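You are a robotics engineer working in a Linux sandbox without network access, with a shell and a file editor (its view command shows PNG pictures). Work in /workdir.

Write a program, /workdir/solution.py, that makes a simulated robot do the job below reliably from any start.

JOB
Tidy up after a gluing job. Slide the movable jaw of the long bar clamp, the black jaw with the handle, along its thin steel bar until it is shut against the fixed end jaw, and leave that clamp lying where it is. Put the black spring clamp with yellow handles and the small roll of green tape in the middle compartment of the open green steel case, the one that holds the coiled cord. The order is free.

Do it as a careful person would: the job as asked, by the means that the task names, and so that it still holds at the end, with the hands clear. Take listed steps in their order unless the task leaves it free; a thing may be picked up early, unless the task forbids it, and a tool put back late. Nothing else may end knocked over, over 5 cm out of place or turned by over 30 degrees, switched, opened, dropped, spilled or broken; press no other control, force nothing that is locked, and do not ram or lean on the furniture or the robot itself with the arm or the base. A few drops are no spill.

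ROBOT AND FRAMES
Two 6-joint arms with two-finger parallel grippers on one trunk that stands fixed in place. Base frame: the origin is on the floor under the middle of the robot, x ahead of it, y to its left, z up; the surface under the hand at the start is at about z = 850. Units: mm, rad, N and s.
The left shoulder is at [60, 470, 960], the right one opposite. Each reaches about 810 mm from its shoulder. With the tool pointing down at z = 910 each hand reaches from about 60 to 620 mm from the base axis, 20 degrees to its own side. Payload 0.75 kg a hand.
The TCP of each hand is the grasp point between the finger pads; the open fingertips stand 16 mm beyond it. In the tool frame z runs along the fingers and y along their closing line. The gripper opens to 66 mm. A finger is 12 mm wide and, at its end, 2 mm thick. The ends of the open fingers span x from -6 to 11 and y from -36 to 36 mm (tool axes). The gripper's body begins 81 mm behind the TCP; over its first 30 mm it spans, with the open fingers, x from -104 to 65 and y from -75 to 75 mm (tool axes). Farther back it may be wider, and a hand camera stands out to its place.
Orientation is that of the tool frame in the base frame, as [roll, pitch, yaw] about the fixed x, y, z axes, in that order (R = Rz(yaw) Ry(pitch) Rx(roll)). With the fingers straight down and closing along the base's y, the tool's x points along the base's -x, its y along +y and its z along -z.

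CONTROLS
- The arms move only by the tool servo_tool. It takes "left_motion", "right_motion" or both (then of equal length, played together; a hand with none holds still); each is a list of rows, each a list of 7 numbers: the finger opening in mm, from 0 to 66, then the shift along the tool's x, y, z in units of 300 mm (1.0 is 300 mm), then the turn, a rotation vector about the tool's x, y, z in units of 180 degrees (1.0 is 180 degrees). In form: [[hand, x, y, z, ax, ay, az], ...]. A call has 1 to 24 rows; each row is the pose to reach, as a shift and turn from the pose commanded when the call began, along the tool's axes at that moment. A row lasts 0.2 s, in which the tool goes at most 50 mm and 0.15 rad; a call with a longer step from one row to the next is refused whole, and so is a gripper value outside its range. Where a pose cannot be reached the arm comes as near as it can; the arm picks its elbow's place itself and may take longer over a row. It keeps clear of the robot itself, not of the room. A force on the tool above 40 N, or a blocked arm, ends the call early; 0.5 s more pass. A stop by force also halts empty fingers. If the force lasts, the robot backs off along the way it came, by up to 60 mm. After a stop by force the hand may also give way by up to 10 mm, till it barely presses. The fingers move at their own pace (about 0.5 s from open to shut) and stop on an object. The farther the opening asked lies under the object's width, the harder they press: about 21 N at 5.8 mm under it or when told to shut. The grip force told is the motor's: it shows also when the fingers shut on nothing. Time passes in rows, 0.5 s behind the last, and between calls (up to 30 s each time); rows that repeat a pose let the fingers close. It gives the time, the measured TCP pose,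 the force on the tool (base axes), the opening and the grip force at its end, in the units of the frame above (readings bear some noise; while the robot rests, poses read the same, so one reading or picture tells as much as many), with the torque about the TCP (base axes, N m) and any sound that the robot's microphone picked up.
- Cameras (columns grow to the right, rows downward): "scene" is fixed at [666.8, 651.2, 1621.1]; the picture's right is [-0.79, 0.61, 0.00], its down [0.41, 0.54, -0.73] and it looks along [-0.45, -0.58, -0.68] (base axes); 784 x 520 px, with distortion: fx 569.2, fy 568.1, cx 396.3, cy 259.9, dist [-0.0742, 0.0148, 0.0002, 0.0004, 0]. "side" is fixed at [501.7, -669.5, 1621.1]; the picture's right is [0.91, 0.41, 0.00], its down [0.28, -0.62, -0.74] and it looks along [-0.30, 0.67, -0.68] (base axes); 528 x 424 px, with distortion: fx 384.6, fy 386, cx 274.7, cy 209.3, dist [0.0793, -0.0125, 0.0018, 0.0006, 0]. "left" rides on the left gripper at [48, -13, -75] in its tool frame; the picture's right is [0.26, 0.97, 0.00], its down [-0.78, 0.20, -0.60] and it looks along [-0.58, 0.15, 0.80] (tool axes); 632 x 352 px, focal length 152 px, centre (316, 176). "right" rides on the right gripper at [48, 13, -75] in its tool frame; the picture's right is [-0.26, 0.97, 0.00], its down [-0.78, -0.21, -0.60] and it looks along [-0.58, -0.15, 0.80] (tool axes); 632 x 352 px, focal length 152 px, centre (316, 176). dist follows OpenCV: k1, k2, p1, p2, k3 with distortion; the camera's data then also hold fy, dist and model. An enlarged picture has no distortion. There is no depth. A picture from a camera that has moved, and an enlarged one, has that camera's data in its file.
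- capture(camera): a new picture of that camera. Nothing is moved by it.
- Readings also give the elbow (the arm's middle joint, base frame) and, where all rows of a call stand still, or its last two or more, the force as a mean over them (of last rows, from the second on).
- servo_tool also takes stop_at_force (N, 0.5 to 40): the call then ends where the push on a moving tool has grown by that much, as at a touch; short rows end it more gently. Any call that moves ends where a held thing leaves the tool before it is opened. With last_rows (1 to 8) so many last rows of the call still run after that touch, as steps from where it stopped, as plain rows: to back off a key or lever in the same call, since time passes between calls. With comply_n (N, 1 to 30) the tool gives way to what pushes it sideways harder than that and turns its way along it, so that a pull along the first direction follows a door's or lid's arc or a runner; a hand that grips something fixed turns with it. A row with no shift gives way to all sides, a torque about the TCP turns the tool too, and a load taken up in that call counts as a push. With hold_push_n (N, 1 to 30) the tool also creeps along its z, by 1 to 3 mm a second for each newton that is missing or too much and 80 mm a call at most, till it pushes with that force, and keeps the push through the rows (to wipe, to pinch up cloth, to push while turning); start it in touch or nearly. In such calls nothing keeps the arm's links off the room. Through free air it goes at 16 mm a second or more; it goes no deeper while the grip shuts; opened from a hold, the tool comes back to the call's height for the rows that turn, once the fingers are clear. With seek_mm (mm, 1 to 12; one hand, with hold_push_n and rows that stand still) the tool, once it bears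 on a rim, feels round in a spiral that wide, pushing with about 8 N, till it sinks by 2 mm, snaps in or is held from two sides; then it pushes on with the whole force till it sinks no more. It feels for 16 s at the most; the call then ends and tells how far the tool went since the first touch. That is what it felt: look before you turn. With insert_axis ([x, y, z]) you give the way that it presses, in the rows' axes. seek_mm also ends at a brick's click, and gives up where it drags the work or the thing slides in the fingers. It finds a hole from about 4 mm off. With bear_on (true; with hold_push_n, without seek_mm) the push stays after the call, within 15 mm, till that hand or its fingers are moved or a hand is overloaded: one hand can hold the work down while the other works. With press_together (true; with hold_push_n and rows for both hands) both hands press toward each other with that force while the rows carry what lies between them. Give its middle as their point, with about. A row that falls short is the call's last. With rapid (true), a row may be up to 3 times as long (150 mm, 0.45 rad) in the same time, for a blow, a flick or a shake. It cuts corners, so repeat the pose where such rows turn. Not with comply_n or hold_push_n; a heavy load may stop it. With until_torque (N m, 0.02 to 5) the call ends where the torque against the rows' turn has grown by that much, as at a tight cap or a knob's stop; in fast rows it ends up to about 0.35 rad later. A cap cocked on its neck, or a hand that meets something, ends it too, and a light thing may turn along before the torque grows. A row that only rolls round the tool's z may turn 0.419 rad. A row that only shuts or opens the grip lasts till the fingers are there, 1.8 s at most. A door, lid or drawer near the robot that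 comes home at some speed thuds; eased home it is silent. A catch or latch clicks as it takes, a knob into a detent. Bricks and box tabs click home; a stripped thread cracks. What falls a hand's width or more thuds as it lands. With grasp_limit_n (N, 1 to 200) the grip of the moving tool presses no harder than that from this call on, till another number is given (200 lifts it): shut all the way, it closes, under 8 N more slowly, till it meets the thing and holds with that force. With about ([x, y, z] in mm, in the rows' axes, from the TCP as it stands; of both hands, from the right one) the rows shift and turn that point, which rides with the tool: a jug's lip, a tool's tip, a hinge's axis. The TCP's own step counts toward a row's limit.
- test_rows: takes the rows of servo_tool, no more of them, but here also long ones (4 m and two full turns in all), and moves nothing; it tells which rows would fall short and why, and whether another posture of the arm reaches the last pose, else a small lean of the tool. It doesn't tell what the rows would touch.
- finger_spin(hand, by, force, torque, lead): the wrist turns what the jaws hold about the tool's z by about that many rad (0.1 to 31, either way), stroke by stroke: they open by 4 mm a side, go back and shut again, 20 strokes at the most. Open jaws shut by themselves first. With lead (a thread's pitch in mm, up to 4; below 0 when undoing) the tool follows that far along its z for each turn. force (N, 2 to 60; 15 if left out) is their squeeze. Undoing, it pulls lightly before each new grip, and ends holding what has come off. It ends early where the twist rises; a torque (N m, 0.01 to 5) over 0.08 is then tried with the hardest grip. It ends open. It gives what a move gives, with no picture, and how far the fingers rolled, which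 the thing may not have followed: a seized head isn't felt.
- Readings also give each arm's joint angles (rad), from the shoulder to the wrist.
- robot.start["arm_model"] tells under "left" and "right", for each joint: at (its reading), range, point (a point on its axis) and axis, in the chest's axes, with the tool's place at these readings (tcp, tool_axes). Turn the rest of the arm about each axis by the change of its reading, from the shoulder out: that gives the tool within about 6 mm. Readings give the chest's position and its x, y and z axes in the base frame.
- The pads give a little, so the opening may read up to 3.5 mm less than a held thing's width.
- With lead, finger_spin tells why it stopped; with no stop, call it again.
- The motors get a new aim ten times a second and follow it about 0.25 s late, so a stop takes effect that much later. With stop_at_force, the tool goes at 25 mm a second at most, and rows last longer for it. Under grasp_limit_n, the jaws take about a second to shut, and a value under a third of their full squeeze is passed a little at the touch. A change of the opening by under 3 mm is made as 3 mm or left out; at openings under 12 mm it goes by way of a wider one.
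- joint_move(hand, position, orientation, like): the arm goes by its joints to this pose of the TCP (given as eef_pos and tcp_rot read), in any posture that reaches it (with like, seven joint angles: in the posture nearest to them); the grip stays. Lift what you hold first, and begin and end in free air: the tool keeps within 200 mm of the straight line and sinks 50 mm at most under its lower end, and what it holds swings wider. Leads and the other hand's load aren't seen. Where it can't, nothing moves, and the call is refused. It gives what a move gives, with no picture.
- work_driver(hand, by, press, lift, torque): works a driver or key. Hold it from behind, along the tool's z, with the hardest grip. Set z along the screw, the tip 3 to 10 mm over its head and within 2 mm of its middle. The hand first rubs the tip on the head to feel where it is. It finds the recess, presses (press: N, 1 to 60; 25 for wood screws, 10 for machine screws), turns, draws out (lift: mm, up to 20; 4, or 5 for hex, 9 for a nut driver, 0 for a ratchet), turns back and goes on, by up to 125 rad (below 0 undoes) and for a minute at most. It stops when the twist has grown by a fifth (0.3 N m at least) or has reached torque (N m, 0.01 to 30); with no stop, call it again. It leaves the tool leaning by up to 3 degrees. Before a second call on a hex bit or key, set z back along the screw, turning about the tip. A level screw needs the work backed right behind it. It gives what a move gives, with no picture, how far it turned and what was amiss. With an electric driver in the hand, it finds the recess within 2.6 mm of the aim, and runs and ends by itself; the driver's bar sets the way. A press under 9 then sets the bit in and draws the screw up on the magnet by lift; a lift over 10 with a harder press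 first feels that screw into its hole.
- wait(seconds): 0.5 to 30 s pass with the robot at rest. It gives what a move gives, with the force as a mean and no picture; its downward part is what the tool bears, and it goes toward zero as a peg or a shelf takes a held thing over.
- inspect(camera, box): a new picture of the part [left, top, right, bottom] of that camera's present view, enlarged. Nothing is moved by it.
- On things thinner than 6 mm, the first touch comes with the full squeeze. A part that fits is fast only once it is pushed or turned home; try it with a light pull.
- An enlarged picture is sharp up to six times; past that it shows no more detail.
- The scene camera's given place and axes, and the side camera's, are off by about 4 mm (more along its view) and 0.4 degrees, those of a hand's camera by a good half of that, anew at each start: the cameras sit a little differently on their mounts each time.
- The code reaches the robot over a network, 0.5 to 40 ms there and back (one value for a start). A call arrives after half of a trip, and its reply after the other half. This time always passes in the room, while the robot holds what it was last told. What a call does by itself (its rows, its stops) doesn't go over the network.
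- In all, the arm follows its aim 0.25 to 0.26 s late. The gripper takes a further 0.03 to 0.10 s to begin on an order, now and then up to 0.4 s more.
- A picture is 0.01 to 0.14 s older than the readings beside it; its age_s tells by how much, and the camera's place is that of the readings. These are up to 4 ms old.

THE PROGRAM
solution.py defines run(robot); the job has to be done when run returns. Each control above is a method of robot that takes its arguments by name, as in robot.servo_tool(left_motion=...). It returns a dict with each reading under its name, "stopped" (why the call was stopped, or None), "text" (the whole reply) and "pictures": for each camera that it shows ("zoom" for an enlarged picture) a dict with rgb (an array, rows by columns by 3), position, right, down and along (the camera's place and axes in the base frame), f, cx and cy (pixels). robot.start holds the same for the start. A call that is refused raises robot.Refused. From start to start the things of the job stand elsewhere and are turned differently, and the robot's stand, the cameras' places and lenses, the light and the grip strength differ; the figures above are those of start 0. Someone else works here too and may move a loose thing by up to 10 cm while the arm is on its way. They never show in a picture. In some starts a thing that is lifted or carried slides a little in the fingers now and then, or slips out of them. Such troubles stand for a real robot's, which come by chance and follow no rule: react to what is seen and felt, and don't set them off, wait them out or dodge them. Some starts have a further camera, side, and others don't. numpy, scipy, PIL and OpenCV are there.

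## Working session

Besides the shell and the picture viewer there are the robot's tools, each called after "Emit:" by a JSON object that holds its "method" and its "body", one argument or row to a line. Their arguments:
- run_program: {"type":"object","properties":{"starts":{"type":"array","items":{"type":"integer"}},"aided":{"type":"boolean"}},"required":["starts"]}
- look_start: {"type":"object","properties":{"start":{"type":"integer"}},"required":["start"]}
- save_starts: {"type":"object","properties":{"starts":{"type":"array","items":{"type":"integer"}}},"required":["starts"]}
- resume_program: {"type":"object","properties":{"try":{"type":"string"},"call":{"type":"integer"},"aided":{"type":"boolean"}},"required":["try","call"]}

Start 0 reads:
time_s: 0.0
left_eef_pos: [281.9, 68.1, 1127.6]
left_tcp_rot: [3.133, -0.007, 3.14]
left_contact_force: [0.6, -1.9, 1.3]
left_torque: [0.1, 0.02, 0.0]
left_grip_width: 66.0
left_grip_force: 0.1
left_joint angles: [1.066, 0.475, 0.0, 0.656, 0.003, 2.023, 1.063]
left_elbow: [152.1, 303.9, 1200.0]
right_eef_pos: [255.4, -137.1, 1157.4]
right_tcp_rot: [-3.131, -0.003, 3.141]
right_contact_force: [0.1, -0.3, -0.7]
right_torque: [0.05, 0.0, 0.02]
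right_grip_width: 66.0
right_grip_force: 0.1
right_joint angles: [1.04, 0.171, 0.0, 1.018, 0.0, 1.963, 1.038]
right_elbow: [116.1, -375.1, 1244.8]
chest position: [-0.0, -0.1, 960.0]
chest axes: [[1.0, 0.0, 0.0], [0.0, 1.0, 0.0], [0.0, 0.0, 1.0]]
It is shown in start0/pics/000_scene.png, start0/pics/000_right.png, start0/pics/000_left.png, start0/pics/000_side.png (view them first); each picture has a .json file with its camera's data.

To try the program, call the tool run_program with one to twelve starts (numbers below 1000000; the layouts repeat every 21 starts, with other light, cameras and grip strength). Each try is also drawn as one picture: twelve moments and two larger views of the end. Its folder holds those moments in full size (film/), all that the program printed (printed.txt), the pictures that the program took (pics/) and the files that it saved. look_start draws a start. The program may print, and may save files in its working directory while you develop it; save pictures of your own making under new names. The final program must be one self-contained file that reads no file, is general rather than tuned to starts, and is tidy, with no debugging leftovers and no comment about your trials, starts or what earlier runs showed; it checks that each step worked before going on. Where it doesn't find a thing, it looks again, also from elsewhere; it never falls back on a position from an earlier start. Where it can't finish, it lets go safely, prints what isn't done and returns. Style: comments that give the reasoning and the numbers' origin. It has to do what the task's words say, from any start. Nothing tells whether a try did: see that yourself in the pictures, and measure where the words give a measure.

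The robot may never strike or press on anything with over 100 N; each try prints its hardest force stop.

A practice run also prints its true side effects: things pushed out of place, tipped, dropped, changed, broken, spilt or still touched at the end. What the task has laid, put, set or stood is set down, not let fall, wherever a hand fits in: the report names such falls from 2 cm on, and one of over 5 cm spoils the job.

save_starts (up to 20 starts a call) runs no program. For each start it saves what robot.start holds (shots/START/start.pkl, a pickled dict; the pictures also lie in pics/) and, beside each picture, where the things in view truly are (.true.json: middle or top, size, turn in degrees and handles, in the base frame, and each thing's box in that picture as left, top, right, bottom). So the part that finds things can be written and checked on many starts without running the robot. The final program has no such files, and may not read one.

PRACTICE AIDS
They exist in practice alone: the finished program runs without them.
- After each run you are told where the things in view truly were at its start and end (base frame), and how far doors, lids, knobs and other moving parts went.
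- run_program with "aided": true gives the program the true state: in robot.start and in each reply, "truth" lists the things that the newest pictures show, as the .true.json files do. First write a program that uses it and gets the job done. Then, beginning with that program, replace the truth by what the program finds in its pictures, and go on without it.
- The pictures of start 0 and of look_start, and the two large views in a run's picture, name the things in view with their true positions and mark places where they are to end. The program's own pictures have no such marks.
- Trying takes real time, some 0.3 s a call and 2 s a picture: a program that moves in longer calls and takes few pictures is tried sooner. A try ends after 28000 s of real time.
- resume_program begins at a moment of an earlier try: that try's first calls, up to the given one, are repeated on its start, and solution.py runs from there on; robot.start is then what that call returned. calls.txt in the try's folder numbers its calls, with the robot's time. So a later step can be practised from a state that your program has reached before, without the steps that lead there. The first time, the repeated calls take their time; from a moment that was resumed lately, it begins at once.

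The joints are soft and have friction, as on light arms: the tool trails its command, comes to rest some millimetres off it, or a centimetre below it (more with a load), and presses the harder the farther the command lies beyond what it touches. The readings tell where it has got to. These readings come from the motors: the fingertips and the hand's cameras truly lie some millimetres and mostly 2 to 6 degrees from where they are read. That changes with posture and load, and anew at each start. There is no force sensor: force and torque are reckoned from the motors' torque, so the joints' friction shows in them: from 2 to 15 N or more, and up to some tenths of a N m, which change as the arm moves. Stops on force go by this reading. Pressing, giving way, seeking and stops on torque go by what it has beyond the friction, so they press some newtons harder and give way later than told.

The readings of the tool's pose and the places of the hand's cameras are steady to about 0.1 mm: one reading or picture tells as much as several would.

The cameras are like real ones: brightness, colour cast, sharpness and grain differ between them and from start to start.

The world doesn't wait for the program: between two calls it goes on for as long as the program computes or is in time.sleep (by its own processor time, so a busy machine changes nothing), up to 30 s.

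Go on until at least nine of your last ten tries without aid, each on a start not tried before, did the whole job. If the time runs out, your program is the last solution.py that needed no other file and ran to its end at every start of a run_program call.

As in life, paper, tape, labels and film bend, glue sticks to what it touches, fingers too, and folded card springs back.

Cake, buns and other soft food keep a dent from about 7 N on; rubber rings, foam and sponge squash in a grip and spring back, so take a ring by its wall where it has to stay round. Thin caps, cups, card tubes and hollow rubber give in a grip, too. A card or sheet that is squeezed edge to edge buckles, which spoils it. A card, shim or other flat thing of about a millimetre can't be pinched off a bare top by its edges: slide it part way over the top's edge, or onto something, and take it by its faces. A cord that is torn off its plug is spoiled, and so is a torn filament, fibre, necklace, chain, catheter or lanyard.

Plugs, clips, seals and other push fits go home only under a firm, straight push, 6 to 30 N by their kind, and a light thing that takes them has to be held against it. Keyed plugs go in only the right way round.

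```bash
cd /workdir; ls -laR . | head -50; cat start0/pics/*.json; nproc; free -g; python3 -c "import sys, numpy, scipy, cv2, PIL; print(sys.version, numpy.__version__, scipy.__version__, cv2.__version__, PIL.__version__)"; pip list 2>/dev/null
```

```text
.:
total 16
drwxr-xr-x  4 agent agent 4096 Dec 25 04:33 .
drwxr-xr-x 22 root  root  4096 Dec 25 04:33 ..
drwxr-xr-x  2 agent agent 4096 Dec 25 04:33 pics
drwxr-xr-x  3 agent agent 4096 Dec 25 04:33 start0

./pics:
total 8
drwxr-xr-x 2 agent agent 4096 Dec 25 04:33 .
drwxr-xr-x 4 agent agent 4096 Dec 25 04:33 ..

./start0:
total 12
drwxr-xr-x 3 agent agent 4096 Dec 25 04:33 .
drwxr-xr-x 4 agent agent 4096 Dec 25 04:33 ..
drwxr-xr-x 2 agent agent 4096 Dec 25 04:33 pics

./start0/pics:
total 1720
drwxr-xr-x 2 agent agent   4096 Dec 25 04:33 .
drwxr-xr-x 3 agent agent   4096 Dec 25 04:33 ..
-rw-r--r-- 1 agent agent    192 Jan  1  1970 000_left.json
-rw-r--r-- 1 agent agent 348213 Jan  1  1970 000_left.png
-rw-r--r-- 1 agent agent    197 Jan  1  1970 000_right.json
-rw-r--r-- 1 agent agent 367567 Jan  1  1970 000_right.png
-rw-r--r-- 1 agent agent    273 Jan  1  1970 000_scene.json
-rw-r--r-- 1 agent agent 657764 Jan  1  1970 000_scene.png
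-rw-r--r-- 1 agent agent    274 Jan  1  1970 000_side.json
-rw-r--r-- 1 agent agent 352851 Jan  1  1970 000_side.png
{"position": [234.3, 54.8, 1202.7], "right": [-0.252, 0.9676, 0.0107], "down": [0.7815, 0.197, 0.592], "along": [0.5707, 0.1576, -0.8059], "f": 151.5, "cx": 316.0, "cy": 176.0, "age_s": 0.033}{"position": [208.2, -123.6, 1232.4], "right": [0.2572, 0.9663, -0.0113], "down": [0.7784, -0.2002, 0.595], "along": [0.5727, -0.1619, -0.8036], "f": 151.5, "cx": 316.0, "cy": 176.0, "age_s": 0.03}{"position": [666.8, 651.2, 1621.1], "right": [-0.7936, 0.6084, 0.0], "down": [0.4128, 0.5385, -0.7346], "along": [-0.4469, -0.583, -0.6785], "f": 569.2, "cx": 396.3, "cy": 259.9, "fy": 568.1, "dist": [-0.0742, 0.0148, 0.0002, 0.0004, 0], "model": "radial", "age_s": 0.086}{"position": [501.7, -669.5, 1621.1], "right": [0.9113, 0.4117, 0.0], "down": [0.2789, -0.6173, -0.7356], "along": [-0.3029, 0.6704, -0.6774], "f": 384.6, "cx": 274.7, "cy": 209.3, "fy": 386.0, "dist": [0.0793, -0.0125, 0.0018, 0.0006, 0], "model": "radial", "age_s": 0.099}2
               total        used        free      shared  buff/cache   available
Mem:               3           0           3           0           0           3
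Swap:              0           0           0
3.13.15 (main, Aug  5 2026, 12:25:43) [GCC 15.3.0] 2.3.5 1.16.1 4.12.0 12.3.0
```

View /workdir/start0/pics/000_scene.png

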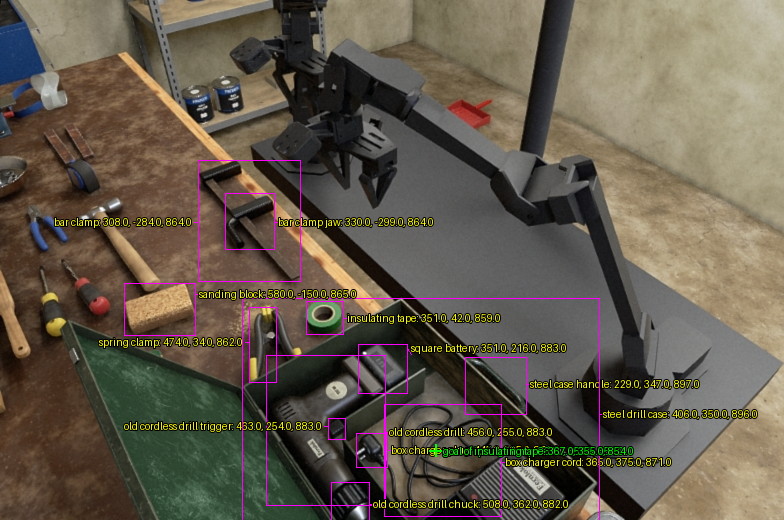

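View /workdir/start0/pics/000_right.png

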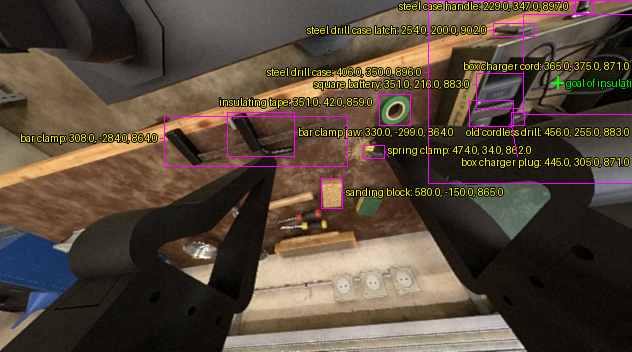

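View /workdir/start0/pics/000_left.png

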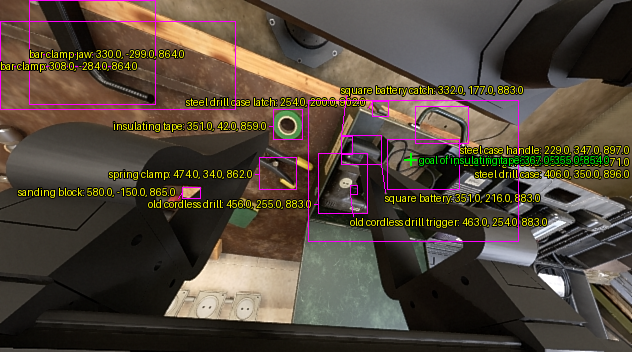

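View /workdir/start0/pics/000_side.png

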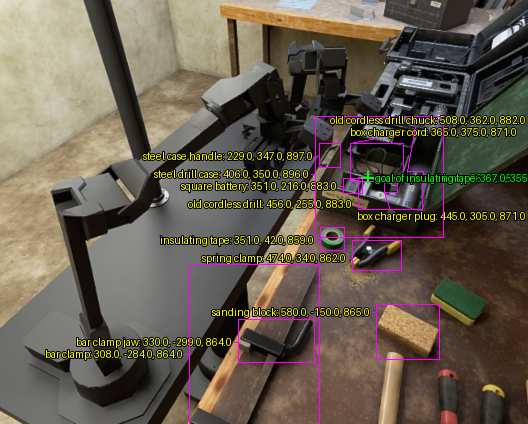

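Emit:
{"method": "save_starts", "body": {
  "starts": [0,1,2,3,4,5,6,7,8,9,10,11,12,13,14,15,16,17,18,19]
}}

```text
shots/0: start.pkl, pics/000_scene.true.json, pics/000_right.true.json, pics/000_left.true.json, pics/000_side.true.json
shots/1: start.pkl, pics/000_scene.true.json, pics/000_right.true.json, pics/000_left.true.json, pics/000_side.true.json
shots/2: start.pkl, pics/000_scene.true.json, pics/000_right.true.json, pics/000_left.true.json, pics/000_side.true.json
shots/3: start.pkl, pics/000_scene.true.json, pics/000_right.true.json, pics/000_left.true.json, pics/000_side.true.json
shots/4: start.pkl, pics/000_scene.true.json, pics/000_right.true.json, pics/000_left.true.json, pics/000_side.true.json
shots/5: start.pkl, pics/000_scene.true.json, pics/000_right.true.json, pics/000_left.true.json, pics/000_side.true.json
shots/6: start.pkl, pics/000_scene.true.json, pics/000_right.true.json, pics/000_left.true.json, pics/000_side.true.json
shots/7: start.pkl, pics/000_scene.true.json, pics/000_right.true.json, pics/000_left.true.json, pics/000_side.true.json
shots/8: start.pkl, pics/000_scene.true.json, pics/000_right.true.json, pics/000_left.true.json, pics/000_side.true.json
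shots/9: start.pkl, pics/000_scene.true.json, pics/000_right.true.json, pics/000_left.true.json, pics/000_side.true.json
shots/10: start.pkl, pics/000_scene.true.json, pics/000_right.true.json, pics/000_left.true.json, pics/000_side.true.json
shots/11: start.pkl, pics/000_scene.true.json, pics/000_right.true.json, pics/000_left.true.json, pics/000_side.true.json
shots/12: start.pkl, pics/000_scene.true.json, pics/000_right.true.json, pics/000_left.true.json, pics/000_side.true.json
shots/13: start.pkl, pics/000_scene.true.json, pics/000_right.true.json, pics/000_left.true.json, pics/000_side.true.json
shots/14: start.pkl, pics/000_scene.true.json, pics/000_right.true.json, pics/000_left.true.json, pics/000_side.true.json
shots/15: start.pkl, pics/000_scene.true.json, pics/000_right.true.json, pics/000_left.true.json, pics/000_side.true.json
shots/16: start.pkl, pics/000_scene.true.json, pics/000_right.true.json, pics/000_left.true.json, pics/000_side.true.json
shots/17: start.pkl, pics/000_scene.true.json, pics/000_right.true.json, pics/000_left.true.json, pics/000_side.true.json
shots/18: start.pkl, pics/000_scene.true.json, pics/000_right.true.json, pics/000_left.true.json, pics/000_side.true.json
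shots/19: start.pkl, pics/000_scene.true.json, pics/000_right.true.json, pics/000_left.true.json, pics/000_side.true.json
```

```bash
cd /workdir; ls -R shots/0 shots/1; cat shots/0/pics/000_scene.true.json; python3 -c "
import pickle,numpy as np
s=pickle.load(open('shots/0/start.pkl','rb'))
def show(d,ind=0):
    for k,v in d.items():
        if isinstance(v,dict):
            print(' '*ind+k+':'); show(v,ind+2)
        elif isinstance(v,np.ndarray) and v.size>20: print(' '*ind+k,v.shape,v.dtype)
        else: print(' '*ind+str(k),repr(v))
show(s)
"
```

```text
shots/0:
pics
start.pkl

shots/0/pics:
000_left.json
000_left.png
000_left.true.json
000_right.json
000_right.png
000_right.true.json
000_scene.json
000_scene.png
000_scene.true.json
000_side.json
000_side.png
000_side.true.json

shots/1:
pics
start.pkl

shots/1/pics:
000_left.json
000_left.png
000_left.true.json
000_right.json
000_right.png
000_right.true.json
000_scene.json
000_scene.png
000_scene.true.json
000_side.json
000_side.png
000_side.true.json
{"time_s": 0.0, "things": [{"name": "bar clamp jaw", "centre": [330.0, -299.0, 864.0], "handles": [[382.0, -250.0, 864.0]], "moves": "slides", "axis": [0.0, 1.0, 0.0], "now": 100.0, "shut_open": [-35.0, 300.0], "box": [225, 193, 274, 249]}, {"name": "spring clamp", "centre": [474.0, 34.0, 862.0], "size": [152.0, 43.0, 23.0], "yaw": -110.0, "tilt": 2, "foot_top_z": [849.0, 876.0], "handles": [[466.0, 76.0, 861.0]], "box": [249, 307, 276, 382]}, {"name": "steel case middle bay", "top": [367.0, 355.0, 854.0], "size": [160.0, 190.0], "yaw": -90.0}, {"name": "insulating tape", "centre": [351.0, 42.0, 859.0], "size": [62.0, 62.0, 19.0], "yaw": -125.0, "tilt": 0, "foot_top_z": [850.0, 869.0], "box": [306, 301, 343, 334]}, {"name": "steel drill case latch", "centre": [254.0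, 200.0, 902.0], "handles": [[254.0, 200.0, 891.0]], "moves": "turns", "axis": [0.0, -1.0, 0.0], "pivot": [257.0, 200.0, 921.0], "now": 172.0, "shut_open": [0.0, 172.0]}, {"name": "square battery catch", "centre": [332.0, 177.0, 883.0], "moves": "turns", "axis": [-0.01, 0.0, -1.0], "pivot": [364.0, 177.0, 883.0], "now": -0.0, "shut_open": [0.0, 7.0]}, {"name": "square battery", "centre": [351.0, 216.0, 883.0], "size": [80.0, 56.0, 46.0], "yaw": 90.0, "tilt": 90, "foot_top_z": [855.0, 912.0], "box": [358, 344, 407, 393]}, {"name": "old cordless drill", "centre": [456.0, 255.0, 883.0], "size": [170.0, 58.0, 164.0], "yaw": 90.0, "tilt": 90, "foot_top_z": [853.0, 912.0], "box": [266, 355, 385, 505]}, {"name": "old cordless drill trigger", "centre": [463.0, 254.0, 883.0], "moves": "slides", "axis": [0.0, -1.0, 0.0], "now": -0.0, "shut_open": [0.0, 8.0], "box": [328, 418, 345, 439]}, {"name": "steel case handle", "centre": [229.0, 347.0, 897.0], "handles": [[220.0, 350.0, 892.0]], "moves": "turns", "axis": [0.0, -1.0, 0.0], "pivot": [255.0, 350.0, 911.0], "now": 28.2, "shut_open": [0.0, 85.0], "box": [465, 357, 526, 414]}, {"name": "box charger plug", "centre": [445.0, 305.0, 871.0], "size": [34.0, 36.0, 43.0], "yaw": -174.0, "tilt": 90, "foot_top_z": [854.0, 888.0], "box": [356, 433, 387, 467]}, {"name": "box charger cord", "centre": [365.0, 375.0, 871.0], "corners": [[457.0, 416.0, 891.0], [297.0, 460.0, 893.0], [306.0, 307.0, 857.0], [436.0, 335.0, 871.0]], "top_z": 915.0, "box": [384, 404, 501, 516]}, {"name": "bar clamp", "centre": [308.0, -284.0, 864.0], "size": [97.0, 28.0, 428.0], "yaw": 0.0, "tilt": 90, "foot_top_z": [850.0, 878.0], "box": [198, 160, 300, 281]}, {"name": "steel drill case", "centre": [406.0, 350.0, 896.0], "size": [400.0, 287.0, 93.0], "yaw": -90.0, "tilt":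 0, "foot_top_z": [850.0, 943.0], "box": [242, 298, 599, 530]}, {"name": "old cordless drill chuck", "centre": [508.0, 362.0, 882.0], "moves": "turns", "axis": [0.0, 1.0, 0.0], "pivot": [508.0, 352.0, 882.0], "now": 0.4, "shut_open": [0.0, 360.0], "box": [331, 482, 369, 526]}, {"name": "sanding block", "centre": [580.0, -150.0, 865.0], "size": [110.0, 62.0, 30.0], "yaw": -10.0, "tilt": 0, "foot_top_z": [850.0, 880.0], "box": [124, 283, 195, 335]}]}stopped None
text 'time_s: 0.0\nleft_eef_pos: [281.9, 68.1, 1127.6]\nleft_tcp_rot: [3.133, -0.007, 3.14]\nleft_contact_force: [0.6, -1.9, 1.3]\nleft_torque: [0.1, 0.02, 0.0]\nleft_grip_width: 66.0\nleft_grip_force: 0.1\nleft_joint angles: [1.066, 0.475, 0.0, 0.656, 0.003, 2.023, 1.063]\nleft_elbow: [152.1, 303.9, 1200.0]\nright_eef_pos: [255.4, -137.1, 1157.4]\nright_tcp_rot: [-3.131, -0.003, 3.141]\nright_contact_force: [0.1, -0.3, -0.7]\nright_torque: [0.05, 0.0, 0.02]\nright_grip_width: 66.0\nright_grip_force: 0.1\nright_joint angles: [1.04, 0.171, 0.0, 1.018, 0.0, 1.963, 1.038]\nright_elbow: [116.1, -375.1, 1244.8]\nchest position: [-0.0, -0.1, 960.0]\nchest axes: [[1.0, 0.0, 0.0], [0.0, 1.0, 0.0], [0.0, 0.0, 1.0]]'
time_s 0.0
left_eef_pos [281.9, 68.1, 1127.6]
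left_tcp_rot [3.133, -0.007, 3.14]
left_contact_force [0.6, -1.9, 1.3]
left_torque [0.1, 0.02, 0.0]
left_grip_width 66.0
left_grip_force 0.1
left_joint angles [1.066, 0.475, 0.0, 0.656, 0.003, 2.023, 1.063]
left_elbow [152.1, 303.9, 1200.0]
right_eef_pos [255.4, -137.1, 1157.4]
right_tcp_rot [-3.131, -0.003, 3.141]
right_contact_force [0.1, -0.3, -0.7]
right_torque [0.05, 0.0, 0.02]
right_grip_width 66.0
right_grip_force 0.1
right_joint angles [1.04, 0.171, 0.0, 1.018, 0.0, 1.963, 1.038]
right_elbow [116.1, -375.1, 1244.8]
chest position [-0.0, -0.1, 960.0]
chest axes [[1.0, 0.0, 0.0], [0.0, 1.0, 0.0], [0.0, 0.0, 1.0]]
pictures:
  scene:
    position array([ 666.8,  651.2, 1621.1])
    right array([-0.7936,  0.6084,  0.    ])
    down array([ 0.4128,  0.5385, -0.7346])
    along array([-0.4469, -0.583 , -0.6785])
    f 569.2
    cx 396.3
    cy 259.9
    fy 568.1
    dist array([-0.0742,  0.0148,  0.0002,  0.0004,  0.    ])
    model 'radial'
    age_s 0.086
    rgb (520, 784, 3) uint8
  right:
    position array([ 208.2, -123.6, 1232.4])
    right array([ 0.2572,  0.9663, -0.0113])
    down array([ 0.7784, -0.2002,  0.595 ])
    along array([ 0.5727, -0.1619, -0.8036])
    f 151.5
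    cx 316.0
    cy 176.0
    age_s 0.03
    rgb (352, 632, 3) uint8
  left:
    position array([ 234.3,   54.8, 1202.7])
    right array([-0.252 ,  0.9676,  0.0107])
    down array([0.7815, 0.197 , 0.592 ])
    along array([ 0.5707,  0.1576, -0.8059])
    f 151.5
    cx 316.0
    cy 176.0
    age_s 0.033
    rgb (352, 632, 3) uint8
  side:
    position array([ 501.7, -669.5, 1621.1])
    right array([0.9113, 0.4117, 0.    ])
    down array([ 0.2789, -0.6173, -0.7356])
    along array([-0.3029,  0.6704, -0.6774])
    f 384.6
    cx 274.7
    cy 209.3
    fy 386.0
    dist array([ 0.0793, -0.0125,  0.0018,  0.0006,  0.    ])
    model 'radial'
    age_s 0.099
    rgb (424, 528, 3) uint8
arm_model:
  left:
    at [1.06552, 0.4749, 0.0, 0.65572, 0.00314, 2.02353, 1.0636]
    range [[-3.05433, 3.05433], [-1.81514, 1.22173], [0.0, 0.0], [0.03491, 3.10669], [-3.05433, 3.05433], [-1.8326, 2.19911], [-3.05433, 3.05433]]
    point [[60.0, 470.0, -48.1], [60.0, 470.0, 0.0], [60.0, 470.0, 0.0], [152.0, 303.6, 239.6], [239.6, 145.3, 324.8], [283.4, 66.1, 367.4], [282.5, 67.1, 262.7]]
    axis [[0.0, 0.0, -1.0], [0.875, 0.484, 0.0], [0.0, 0.0, 0.0], [0.875, 0.484, 0.0], [-0.4379, 0.7916, -0.4261], [0.8757, 0.4829, -0.0028], [0.0085, -0.0096, 0.9999]]
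    slides [False, False, False, False, False, False, False]
    tcp [281.8, 68.1, 167.7]
    tool_axes [[-1.0, 0.0023, 0.0077], [0.0024, 1.0, 0.0096], [-0.0077, 0.0096, -0.9999]]
  right:
    at [1.04022, 0.17139, 0.0, 1.0184, -0.0007, 1.96297, 1.03882]
    range [[-3.05433, 3.05433], [-1.81514, 1.22173], [0.0, 0.0], [0.03491, 3.10669], [-3.05433, 3.05433], [-1.8326, 2.19911], [-3.05433, 3.05433]]
    point [[60.0, -470.0, -48.0], [60.0, -470.0, 0.0], [60.0, -470.0, 0.0], [115.6, -375.3, 285.5], [209.5, -215.1, 359.8], [256.5, -135.1, 397.0], [256.0, -136.1, 292.3]]
    axis [[0.0, 0.0, 1.0], [-0.8625, 0.506, 0.0], [0.0, 0.0, 0.0], [-0.8625, 0.506, 0.0], [0.4697, 0.8007, 0.372], [-0.8624, 0.5062, -0.0007], [-0.005, -0.0099, -0.9999]]
    slides [False, False, False, False, False, False, False]
    tcp [255.6, -137.1, 197.3]
    tool_axes [[-1.0, -0.0003, 0.0042], [-0.0003, 1.0, -0.0099], [-0.0042, -0.0099, -0.9999]]
```

Emit:
{"method": "save_starts", "body": {
  "starts": [20,21,22,23,24,25,26,27,28,29,30,31,32,33,34,35,36,37,38,39]
}}

```text
shots/20: start.pkl, pics/000_scene.true.json, pics/000_right.true.json, pics/000_left.true.json, pics/000_side.true.json
shots/21: start.pkl, pics/000_scene.true.json, pics/000_right.true.json, pics/000_left.true.json, pics/000_side.true.json
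shots/22: start.pkl, pics/000_scene.true.json, pics/000_right.true.json, pics/000_left.true.json, pics/000_side.true.json
shots/23: start.pkl, pics/000_scene.true.json, pics/000_right.true.json, pics/000_left.true.json, pics/000_side.true.json
shots/24: start.pkl, pics/000_scene.true.json, pics/000_right.true.json, pics/000_left.true.json, pics/000_side.true.json
shots/25: start.pkl, pics/000_scene.true.json, pics/000_right.true.json, pics/000_left.true.json, pics/000_side.true.json
shots/26: start.pkl, pics/000_scene.true.json, pics/000_right.true.json, pics/000_left.true.json, pics/000_side.true.json
shots/27: start.pkl, pics/000_scene.true.json, pics/000_right.true.json, pics/000_left.true.json, pics/000_side.true.json
shots/28: start.pkl, pics/000_scene.true.json, pics/000_right.true.json, pics/000_left.true.json, pics/000_side.true.json
shots/29: start.pkl, pics/000_scene.true.json, pics/000_right.true.json, pics/000_left.true.json, pics/000_side.true.json
shots/30: start.pkl, pics/000_scene.true.json, pics/000_right.true.json, pics/000_left.true.json, pics/000_side.true.json
shots/31: start.pkl, pics/000_scene.true.json, pics/000_right.true.json, pics/000_left.true.json, pics/000_side.true.json
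shots/32: start.pkl, pics/000_scene.true.json, pics/000_right.true.json, pics/000_left.true.json, pics/000_side.true.json
shots/33: start.pkl, pics/000_scene.true.json, pics/000_right.true.json, pics/000_left.true.json, pics/000_side.true.json
shots/34: start.pkl, pics/000_scene.true.json, pics/000_right.true.json, pics/000_left.true.json, pics/000_side.true.json
shots/35: start.pkl, pics/000_scene.true.json, pics/000_right.true.json, pics/000_left.true.json, pics/000_side.true.json
shots/36: start.pkl, pics/000_scene.true.json, pics/000_right.true.json, pics/000_left.true.json, pics/000_side.true.json
shots/37: start.pkl, pics/000_scene.true.json, pics/000_right.true.json, pics/000_left.true.json, pics/000_side.true.json
shots/38: start.pkl, pics/000_scene.true.json, pics/000_right.true.json, pics/000_left.true.json, pics/000_side.true.json
shots/39: start.pkl, pics/000_scene.true.json, pics/000_right.true.json, pics/000_left.true.json, pics/000_side.true.json
```

```bash
cd /workdir; mkdir -p dev; cat > dev/list.py <<'E'
import json,glob,pickle,sys
for s in range(40):
    th={}
    for f in glob.glob(f'shots/{s}/pics/*.true.json'):
        for t in json.load(open(f))['things']: th[t['name']]=t
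    st=pickle.load(open(f'shots/{s}/start.pkl','rb'))
    g=lambda n,k:th.get(n,{}).get(k)
    print(s,list(st['pictures']),'bar',g('bar clamp','centre'),g('bar clamp','yaw'),'jaw',g('bar clamp jaw','centre'),g('bar clamp jaw','axis'),g('bar clamp jaw','now'),'| spr',g('spring clamp','centre'),g('spring clamp','yaw'),'| tape',g('insulating tape','centre'),'| bay',g('steel case middle bay','top'),g('steel case middle bay','yaw'))
    print('    cam',st['pictures']['scene']['position'],st['pictures']['scene']['along'],st['pictures']['scene']['f'],st['left_eef_pos'],st['right_eef_pos'],st['chest position'], [n for n in th if n.split()[0] not in('bar','spring','steel','old','box','square','insulating')])
E
python3 dev/list.py
python3 - <<'E'
from PIL import Image
for k in range(0,24,6):
    im=Image.new('RGB',(784*2,520*3))
    for i in range(6):
        im.paste(Image.open(f'/workdir/shots/{k+i}/pics/000_scene.png'),((i%2)*784,(i//2)*520))
    im.save(f'/workdir/dev/m{k}.png')
E
```

```text
0 ['scene', 'right', 'left', 'side'] bar [308.0, -284.0, 864.0] 0.0 jaw [330.0, -299.0, 864.0] [0.0, 1.0, 0.0] 100.0 | spr [474.0, 34.0, 862.0] -110.0 | tape [351.0, 42.0, 859.0] | bay [367.0, 355.0, 854.0] -90.0
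    cam [ 666.8  651.2 1621.1] [-0.4469 -0.583  -0.6785] 569.2 [281.9, 68.1, 1127.6] [255.4, -137.1, 1157.4] [-0.0, -0.1, 960.0] ['sanding block']
1 ['scene', 'right', 'left', 'side'] bar [308.0, -234.0, 864.0] 0.0 jaw [330.0, -249.0, 864.0] [0.0, 1.0, 0.0] 100.0 | spr [558.0, 96.0, 862.0] -74.0 | tape [387.0, 68.0, 859.0] | bay [367.0, 405.0, 854.0] -90.0
    cam [ 720.8 -506.4 1703.5] [-0.4926  0.5018 -0.711 ] 537.3 [269.0, 109.0, 1128.6] [268.1, -110.6, 1128.4] [-0.0, -0.0, 960.2] ['sanding block']
2 ['scene', 'right', 'left', 'side'] bar [308.0, -234.0, 864.0] 0.0 jaw [330.0, -250.0, 864.0] [0.0, 1.0, 0.0] 100.0 | spr [537.0, 103.0, 862.0] -63.0 | tape [394.0, 115.0, 859.0] | bay [367.0, 405.0, 854.0] -90.0
    cam [ 619.7 -630.  1630.5] [-0.4002  0.6454 -0.6506] 503.0 [261.6, 125.6, 1158.1] [262.2, -124.4, 1128.4] [0.0, 0.2, 960.1] ['sanding block']
3 ['scene', 'right', 'left', 'side'] bar [308.0, -284.0, 864.0] 0.0 jaw [330.0, -300.0, 864.0] [0.0, 1.0, 0.0] 100.0 | spr [452.0, 66.0, 862.0] 151.0 | tape [303.0, 91.0, 859.0] | bay [367.0, 355.0, 854.0] -90.0
    cam [ 831.6 -854.8 1794.4] [-0.4731  0.6307 -0.6151] 648.9 [278.3, 82.1, 1127.9] [312.4, -167.1, 1128.8] [-0.2, 0.0, 959.9] ['sanding block']
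4 ['scene', 'right', 'left', 'side'] bar [358.0, -284.0, 864.0] 0.0 jaw [380.0, -299.0, 864.0] [0.0, 1.0, 0.0] 100.0 | spr [548.0, -32.0, 862.0] 180.0 | tape [433.0, 77.0, 859.0] | bay [417.0, 355.0, 854.0] -90.0
    cam [ 773.8 -344.4 1809.4] [-0.4652  0.3184 -0.826 ] 591.1 [271.3, 102.7, 1128.3] [298.0, -192.1, 1159.2] [0.0, 0.1, 960.0] ['sanding block']
5 ['scene', 'right', 'left', 'side'] bar [408.0, -184.0, 864.0] 0.0 jaw [430.0, -199.0, 864.0] [0.0, 1.0, 0.0] 100.0 | spr [604.0, 124.0, 862.0] -49.0 | tape [382.0, 157.0, 859.0] | bay [467.0, 455.0, 854.0] -90.0
    cam [ 574.9 -625.3 1621. ] [-0.26    0.7126 -0.6516] 473.9 [263.5, 122.3, 1128.3] [278.8, -79.3, 1127.2] [0.1, -0.1, 960.0] []
6 ['scene', 'right', 'left', 'side'] bar [308.0, -234.0, 864.0] 0.0 jaw [330.0, -250.0, 864.0] [0.0, 1.0, 0.0] 100.0 | spr [474.0, 114.0, 862.0] 152.0 | tape [313.0, 126.0, 859.0] | bay [367.0, 405.0, 854.0] -90.0
    cam [ 650.8  496.8 1804. ] [-0.341  -0.4308 -0.8355] 562.0 [257.9, 133.5, 1128.6] [276.2, -88.9, 1128.2] [-0.0, 0.1, 960.1] ['sanding block']
7 ['scene', 'right', 'left', 'side'] bar [308.0, -284.0, 864.0] 0.0 jaw [330.0, -299.0, 864.0] [0.0, 1.0, 0.0] 100.0 | spr [538.0, 40.0, 862.0] 56.0 | tape [315.0, -21.0, 859.0] | bay [367.0, 355.0, 854.0] -90.0
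    cam [ 843.5 -429.4 1667.9] [-0.6028  0.4087 -0.6852] 569.7 [274.9, 93.4, 1128.2] [293.0, -199.2, 1129.5] [0.1, 0.1, 960.1] ['sanding block']
8 ['scene', 'right', 'left', 'side'] bar [308.0, -284.0, 864.0] 0.0 jaw [330.0, -300.0, 864.0] [0.0, 1.0, 0.0] 100.0 | spr [469.0, 43.0, 862.0] 39.0 | tape [279.0, -19.0, 859.0] | bay [367.0, 355.0, 854.0] -90.0
    cam [ 736.7 -867.9 1828.6] [-0.4009  0.652  -0.6436] 645.6 [284.9, 54.9, 1127.5] [291.1, -202.4, 1156.0] [-0.1, 0.0, 959.9] ['sanding block']
9 ['scene', 'right', 'left', 'side'] bar [358.0, -284.0, 864.0] 0.0 jaw [380.0, -299.0, 864.0] [0.0, 1.0, 0.0] 100.0 | spr [554.0, -7.0, 862.0] -19.0 | tape [391.0, -37.0, 859.0] | bay [417.0, 355.0, 854.0] -90.0
    cam [ 811.   452.7 1751.1] [-0.5107 -0.3928 -0.7648] 603.4 [273.6, 97.5, 1127.5] [259.0, -131.7, 1128.1] [0.2, 0.1, 960.0] []
10 ['scene', 'right', 'left', 'side'] bar [308.0, -284.0, 864.0] 0.0 jaw [330.0, -299.0, 864.0] [0.0, 1.0, 0.0] 100.0 | spr [466.0, 31.0, 862.0] -56.0 | tape [347.0, 79.0, 859.0] | bay [367.0, 355.0, 854.0] -90.0
    cam [ 632.9 -390.9 1807.5] [-0.3957  0.3634 -0.8434] 519.3 [272.9, 99.8, 1150.2] [265.2, -117.1, 1127.9] [0.2, -0.1, 960.0] ['sanding block']
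11 ['scene', 'right', 'left', 'side'] bar [308.0, -284.0, 864.0] 0.0 jaw [330.0, -299.0, 864.0] [0.0, 1.0, 0.0] 100.0 | spr [453.0, 4.0, 862.0] -136.0 | tape [286.0, 100.0, 859.0] | bay [367.0, 355.0, 854.0] -90.0
    cam [ 817.7  237.6 1764.9] [-0.5643 -0.2421 -0.7893] 619.4 [281.6, 72.3, 1127.7] [262.1, -124.3, 1129.2] [-0.0, -0.0, 959.9] ['sanding block']
12 ['scene', 'right', 'left', 'side'] bar [358.0, -234.0, 864.0] 0.0 jaw [380.0, -250.0, 864.0] [0.0, 1.0, 0.0] 100.0 | spr [563.0, 59.0, 862.0] 126.0 | tape [446.0, 8.0, 859.0] | bay [417.0, 405.0, 854.0] -90.0
    cam [ 594.7  680.5 1721.6] [-0.3084 -0.5607 -0.7684] 514.2 [272.6, 100.7, 1128.3] [268.3, -110.3, 1128.5] [0.0, -0.2, 960.0] ['sanding block']
13 ['scene', 'right', 'left', 'side'] bar [358.0, -234.0, 864.0] 0.0 jaw [380.0, -250.0, 864.0] [0.0, 1.0, 0.0] 100.0 | spr [526.0, 38.0, 862.0] 122.0 | tape [344.0, 93.0, 859.0] | bay [417.0, 405.0, 854.0] -90.0
    cam [ 820.5  308.3 1806.7] [-0.5142 -0.2565 -0.8184] 632.0 [269.1, 108.8, 1128.5] [275.8, -89.5, 1127.9] [-0.1, 0.1, 960.0] ['sanding block']
14 ['scene', 'right', 'left', 'side'] bar [308.0, -284.0, 864.0] 0.0 jaw [330.0, -300.0, 864.0] [0.0, 1.0, 0.0] 100.0 | spr [480.0, 15.0, 862.0] -98.0 | tape [289.0, 84.0, 859.0] | bay [367.0, 355.0, 854.0] -90.0
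    cam [ 786.6 -560.9 1535.3] [-0.5999  0.5481 -0.5829] 534.3 [283.2, 64.4, 1127.8] [267.2, -111.8, 1128.7] [0.1, 0.1, 959.8] ['sanding block']
15 ['scene', 'right', 'left', 'side'] bar [308.0, -234.0, 864.0] 0.0 jaw [330.0, -250.0, 864.0] [0.0, 1.0, 0.0] 100.0 | spr [522.0, 99.0, 862.0] -90.0 | tape [437.0, 37.0, 859.0] | bay [367.0, 405.0, 854.0] -90.0
    cam [ 796.5  473.7 1745.6] [-0.5052 -0.4172 -0.7555] 586.6 [272.7, 99.2, 1127.8] [274.7, -92.7, 1128.3] [0.1, -0.1, 959.8] ['sanding block']
16 ['scene', 'right', 'left', 'side'] bar [308.0, -284.0, 864.0] 0.0 jaw [330.0, -300.0, 864.0] [0.0, 1.0, 0.0] 100.0 | spr [538.0, 41.0, 862.0] -53.0 | tape [360.0, 27.0, 859.0] | bay [367.0, 355.0, 854.0] -90.0
    cam [ 708.6 -673.9 1540.3] [-0.4974  0.6534 -0.5707] 524.9 [278.8, 79.7, 1128.1] [312.6, -167.3, 1128.7] [-0.1, 0.1, 960.0] ['sanding block']
17 ['scene', 'right', 'left', 'side'] bar [308.0, -234.0, 864.0] 0.0 jaw [330.0, -250.0, 864.0] [0.0, 1.0, 0.0] 100.0 | spr [545.0, 113.0, 862.0] 172.0 | tape [415.0, 86.0, 859.0] | bay [367.0, 405.0, 854.0] -90.0
    cam [ 529.3 1097.3 1810.7] [-0.1233 -0.7562 -0.6426] 648.9 [261.6, 125.9, 1128.4] [277.2, -85.9, 1127.8] [0.0, 0.2, 960.0] ['sanding block']
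18 ['scene', 'right', 'left', 'side'] bar [358.0, -234.0, 864.0] 0.0 jaw [380.0, -249.0, 864.0] [0.0, 1.0, 0.0] 100.0 | spr [572.0, 52.0, 862.0] -26.0 | tape [418.0, 87.0, 859.0] | bay [417.0, 405.0, 854.0] -90.0
    cam [ 658.5  870.3 2024.6] [-0.2521 -0.5698 -0.7822] 648.9 [268.0, 112.0, 1127.4] [274.0, -95.2, 1127.7] [0.0, 0.0, 959.8] ['sanding block']
19 ['scene', 'right', 'left', 'side'] bar [308.0, -234.0, 864.0] 0.0 jaw [330.0, -250.0, 864.0] [0.0, 1.0, 0.0] 100.0 | spr [503.0, 37.0, 862.0] -73.0 | tape [299.0, 37.0, 859.0] | bay [367.0, 405.0, 854.0] -90.0
    cam [ 768.5  406.3 1772.4] [-0.5145 -0.3331 -0.7902] 603.4 [280.3, 77.1, 1127.6] [265.6, -116.9, 1128.6] [0.1, -0.2, 960.1] ['sanding block']
20 ['scene', 'right', 'left', 'side'] bar [358.0, -234.0, 864.0] 0.0 jaw [380.0, -250.0, 864.0] [0.0, 1.0, 0.0] 100.0 | spr [583.0, 149.0, 862.0] -1.0 | tape [378.0, 46.0, 859.0] | bay [417.0, 405.0, 854.0] -90.0
    cam [ 627.6 -724.3 2041.3] [-0.2416  0.5735 -0.7827] 620.0 [262.9, 124.2, 1128.1] [265.6, -116.4, 1128.6] [-0.1, 0.1, 960.0] ['sanding block']
21 ['scene', 'right', 'left', 'side'] bar [308.0, -284.0, 864.0] 0.0 jaw [330.0, -299.0, 864.0] [0.0, 1.0, 0.0] 100.0 | spr [474.0, 34.0, 862.0] -110.0 | tape [351.0, 42.0, 859.0] | bay [367.0, 355.0, 854.0] -90.0
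    cam [ 836.4 -111.8 1794.8] [-0.5429  0.1097 -0.8326] 584.6 [277.4, 84.6, 1128.3] [264.6, -119.3, 1128.2] [-0.2, -0.1, 960.0] ['sanding block']
22 ['scene', 'right', 'left', 'side'] bar [308.0, -234.0, 864.0] 0.0 jaw [330.0, -250.0, 864.0] [0.0, 1.0, 0.0] 100.0 | spr [558.0, 95.0, 862.0] -74.0 | tape [387.0, 68.0, 859.0] | bay [367.0, 405.0, 854.0] -90.0
    cam [ 640.8 -661.5 1574. ] [-0.4151  0.6871 -0.5964] 516.2 [260.3, 128.2, 1128.9] [257.5, -133.8, 1129.2] [0.0, -0.1, 960.1] ['sanding block']
23 ['scene', 'right', 'left', 'side'] bar [308.0, -234.0, 864.0] 0.0 jaw [330.0, -249.0, 864.0] [0.0, 1.0, 0.0] 100.0 | spr [537.0, 103.0, 862.0] -63.0 | tape [394.0, 115.0, 859.0] | bay [367.0, 405.0, 854.0] -90.0
    cam [ 832.4 -222.5 1811.5] [-0.5348  0.2317 -0.8126] 612.8 [257.2, 134.3, 1128.9] [277.1, -87.0, 1127.1] [0.0, 0.1, 959.9] ['sanding block']
24 ['scene', 'right', 'left', 'side'] bar [308.0, -284.0, 864.0] 0.0 jaw [330.0, -299.0, 864.0] [0.0, 1.0, 0.0] 100.0 | spr [452.0, 66.0, 862.0] 151.0 | tape [303.0, 91.0, 859.0] | bay [367.0, 355.0, 854.0] -90.0
    cam [ 457.5  558.  1782.9] [-0.1896 -0.5216 -0.8319] 466.4 [272.2, 100.4, 1127.9] [312.8, -167.0, 1128.6] [0.1, 0.2, 960.1] ['sanding block']
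25 ['scene', 'right', 'left', 'side'] bar [358.0, -284.0, 864.0] 0.0 jaw [380.0, -299.0, 864.0] [0.0, 1.0, 0.0] 100.0 | spr [548.0, -32.0, 862.0] 180.0 | tape [433.0, 77.0, 859.0] | bay [417.0, 355.0, 854.0] -90.0
    cam [ 650.3  658.9 1672.1] [-0.3795 -0.5897 -0.7129] 549.0 [284.8, 56.5, 1127.5] [304.8, -180.7, 1128.9] [0.1, -0.1, 959.9] ['sanding block']
26 ['scene', 'right', 'left', 'side'] bar [408.0, -184.0, 864.0] 0.0 jaw [430.0, -199.0, 864.0] [0.0, 1.0, 0.0] 100.0 | spr [604.0, 124.0, 862.0] -49.0 | tape [382.0, 157.0, 859.0] | bay [467.0, 455.0, 854.0] -90.0
    cam [ 947.9  933.8 1871.5] [-0.4433 -0.5966 -0.669 ] 648.9 [312.0, 168.5, 1128.5] [279.9, -77.0, 1127.4] [-0.1, -0.1, 960.1] []
27 ['scene', 'right', 'left', 'side'] bar [308.0, -234.0, 864.0] 0.0 jaw [330.0, -250.0, 864.0] [0.0, 1.0, 0.0] 100.0 | spr [474.0, 114.0, 862.0] 152.0 | tape [313.0, 126.0, 859.0] | bay [367.0, 405.0, 854.0] -90.0
    cam [ 714.4  503.7 1766.8] [-0.4241 -0.45   -0.7859] 535.3 [268.4, 111.1, 1128.1] [281.4, -70.9, 1128.0] [0.1, -0.0, 960.0] ['sanding block']
28 ['scene', 'right', 'left', 'side'] bar [308.0, -284.0, 864.0] 0.0 jaw [330.0, -300.0, 864.0] [0.0, 1.0, 0.0] 100.0 | spr [538.0, 40.0, 862.0] 56.0 | tape [315.0, -21.0, 859.0] | bay [367.0, 355.0, 854.0] -90.0
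    cam [ 836.9 -263.5 1767.3] [-0.5492  0.2483 -0.798 ] 595.9 [275.3, 92.5, 1128.5] [258.2, -132.5, 1128.9] [0.0, 0.1, 960.0] ['sanding block']
29 ['scene', 'right', 'left', 'side'] bar [308.0, -284.0, 864.0] 0.0 jaw [330.0, -299.0, 864.0] [0.0, 1.0, 0.0] 100.0 | spr [469.0, 43.0, 862.0] 39.0 | tape [279.0, -19.0, 859.0] | bay [367.0, 355.0, 854.0] -90.0
    cam [ 397.8  896.8 1965.4] [-0.1039 -0.6418 -0.7598] 610.4 [280.7, 73.3, 1127.8] [293.1, -199.4, 1128.9] [0.1, 0.0, 959.8] ['sanding block']
30 ['scene', 'right', 'left', 'side'] bar [358.0, -284.0, 864.0] 0.0 jaw [380.0, -300.0, 864.0] [0.0, 1.0, 0.0] 100.0 | spr [554.0, -7.0, 862.0] -19.0 | tape [391.0, -37.0, 859.0] | bay [417.0, 355.0, 854.0] -90.0
    cam [ 708.   471.1 1793.8] [-0.4089 -0.393  -0.8236] 584.1 [281.3, 72.0, 1127.2] [289.3, -205.4, 1166.4] [0.0, -0.1, 960.0] []
31 ['scene', 'right', 'left', 'side'] bar [308.0, -284.0, 864.0] 0.0 jaw [330.0, -299.0, 864.0] [0.0, 1.0, 0.0] 100.0 | spr [466.0, 31.0, 862.0] -56.0 | tape [347.0, 79.0, 859.0] | bay [367.0, 355.0, 854.0] -90.0
    cam [ 815.3 -219.  1782.2] [-0.5446  0.2141 -0.8109] 606.5 [276.4, 89.7, 1127.5] [299.6, -189.4, 1128.7] [0.1, -0.2, 960.0] ['sanding block']
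32 ['scene', 'right', 'left', 'side'] bar [308.0, -284.0, 864.0] 0.0 jaw [330.0, -300.0, 864.0] [0.0, 1.0, 0.0] 100.0 | spr [453.0, 4.0, 862.0] -136.0 | tape [286.0, 100.0, 859.0] | bay [367.0, 355.0, 854.0] -90.0
    cam [ 814.  -935.6 1678. ] [-0.4712  0.7051 -0.5299] 648.9 [279.8, 79.0, 1127.7] [265.6, -116.7, 1150.8] [-0.0, 0.2, 960.0] ['sanding block']
33 ['scene', 'right', 'left', 'side'] bar [358.0, -234.0, 864.0] 0.0 jaw [380.0, -250.0, 864.0] [0.0, 1.0, 0.0] 100.0 | spr [563.0, 59.0, 862.0] 126.0 | tape [446.0, 8.0, 859.0] | bay [417.0, 405.0, 854.0] -90.0
    cam [ 459.8  692.6 1737.1] [-0.1597 -0.5905 -0.7911] 469.3 [272.1, 101.9, 1128.2] [261.4, -125.6, 1128.8] [0.1, -0.0, 959.8] []
34 ['scene', 'right', 'left', 'side'] bar [358.0, -234.0, 864.0] 0.0 jaw [380.0, -250.0, 864.0] [0.0, 1.0, 0.0] 100.0 | spr [526.0, 38.0, 862.0] 122.0 | tape [344.0, 93.0, 859.0] | bay [417.0, 405.0, 854.0] -90.0
    cam [ 807.5 -475.5 1638.7] [-0.5508  0.4915 -0.6746] 536.1 [271.9, 100.7, 1128.1] [265.8, -115.9, 1128.8] [-0.1, -0.1, 960.1] []
35 ['scene', 'right', 'left', 'side'] bar [308.0, -284.0, 864.0] 0.0 jaw [330.0, -300.0, 864.0] [0.0, 1.0, 0.0] 100.0 | spr [480.0, 15.0, 862.0] -98.0 | tape [289.0, 84.0, 859.0] | bay [367.0, 355.0, 854.0] -90.0
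    cam [ 574.2 -698.7 1526.2] [-0.3979  0.7028 -0.5897] 477.9 [284.0, 60.3, 1127.6] [260.4, -126.4, 1129.1] [0.0, 0.0, 960.1] ['sanding block']
36 ['scene', 'right', 'left', 'side'] bar [308.0, -234.0, 864.0] 0.0 jaw [330.0, -250.0, 864.0] [0.0, 1.0, 0.0] 100.0 | spr [522.0, 99.0, 862.0] -90.0 | tape [437.0, 37.0, 859.0] | bay [367.0, 405.0, 854.0] -90.0
    cam [ 323.4 1138.4 1745.4] [ 0.0168 -0.7927 -0.6094] 648.3 [272.7, 98.6, 1127.8] [264.2, -119.4, 1128.9] [-0.1, 0.1, 960.0] ['sanding block']
37 ['scene', 'right', 'left', 'side'] bar [308.0, -284.0, 864.0] 0.0 jaw [330.0, -299.0, 864.0] [0.0, 1.0, 0.0] 100.0 | spr [538.0, 41.0, 862.0] -53.0 | tape [360.0, 27.0, 859.0] | bay [367.0, 355.0, 854.0] -90.0
    cam [ 724.4 -378.4 1799.4] [-0.4691  0.3471 -0.8121] 574.5 [273.7, 96.0, 1128.6] [291.6, -201.3, 1129.3] [-0.2, 0.2, 960.1] ['sanding block']
38 ['scene', 'right', 'left', 'side'] bar [308.0, -234.0, 864.0] 0.0 jaw [330.0, -250.0, 864.0] [0.0, 1.0, 0.0] 100.0 | spr [545.0, 113.0, 862.0] 172.0 | tape [415.0, 86.0, 859.0] | bay [367.0, 405.0, 854.0] -90.0
    cam [ 848.2 -485.8 1657. ] [-0.6022  0.4717 -0.644 ] 601.8 [267.6, 112.4, 1128.3] [259.1, -130.5, 1128.6] [-0.1, 0.0, 960.0] ['sanding block']
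39 ['scene', 'right', 'left', 'side'] bar [358.0, -234.0, 864.0] 0.0 jaw [380.0, -250.0, 864.0] [0.0, 1.0, 0.0] 100.0 | spr [572.0, 52.0, 862.0] -26.0 | tape [418.0, 87.0, 859.0] | bay [417.0, 405.0, 854.0] -90.0
    cam [ 851.1 -673.5 2007.7] [-0.4224  0.5068 -0.7515] 648.9 [273.7, 97.0, 1127.7] [263.7, -120.1, 1128.7] [0.1, -0.1, 960.0] []
```

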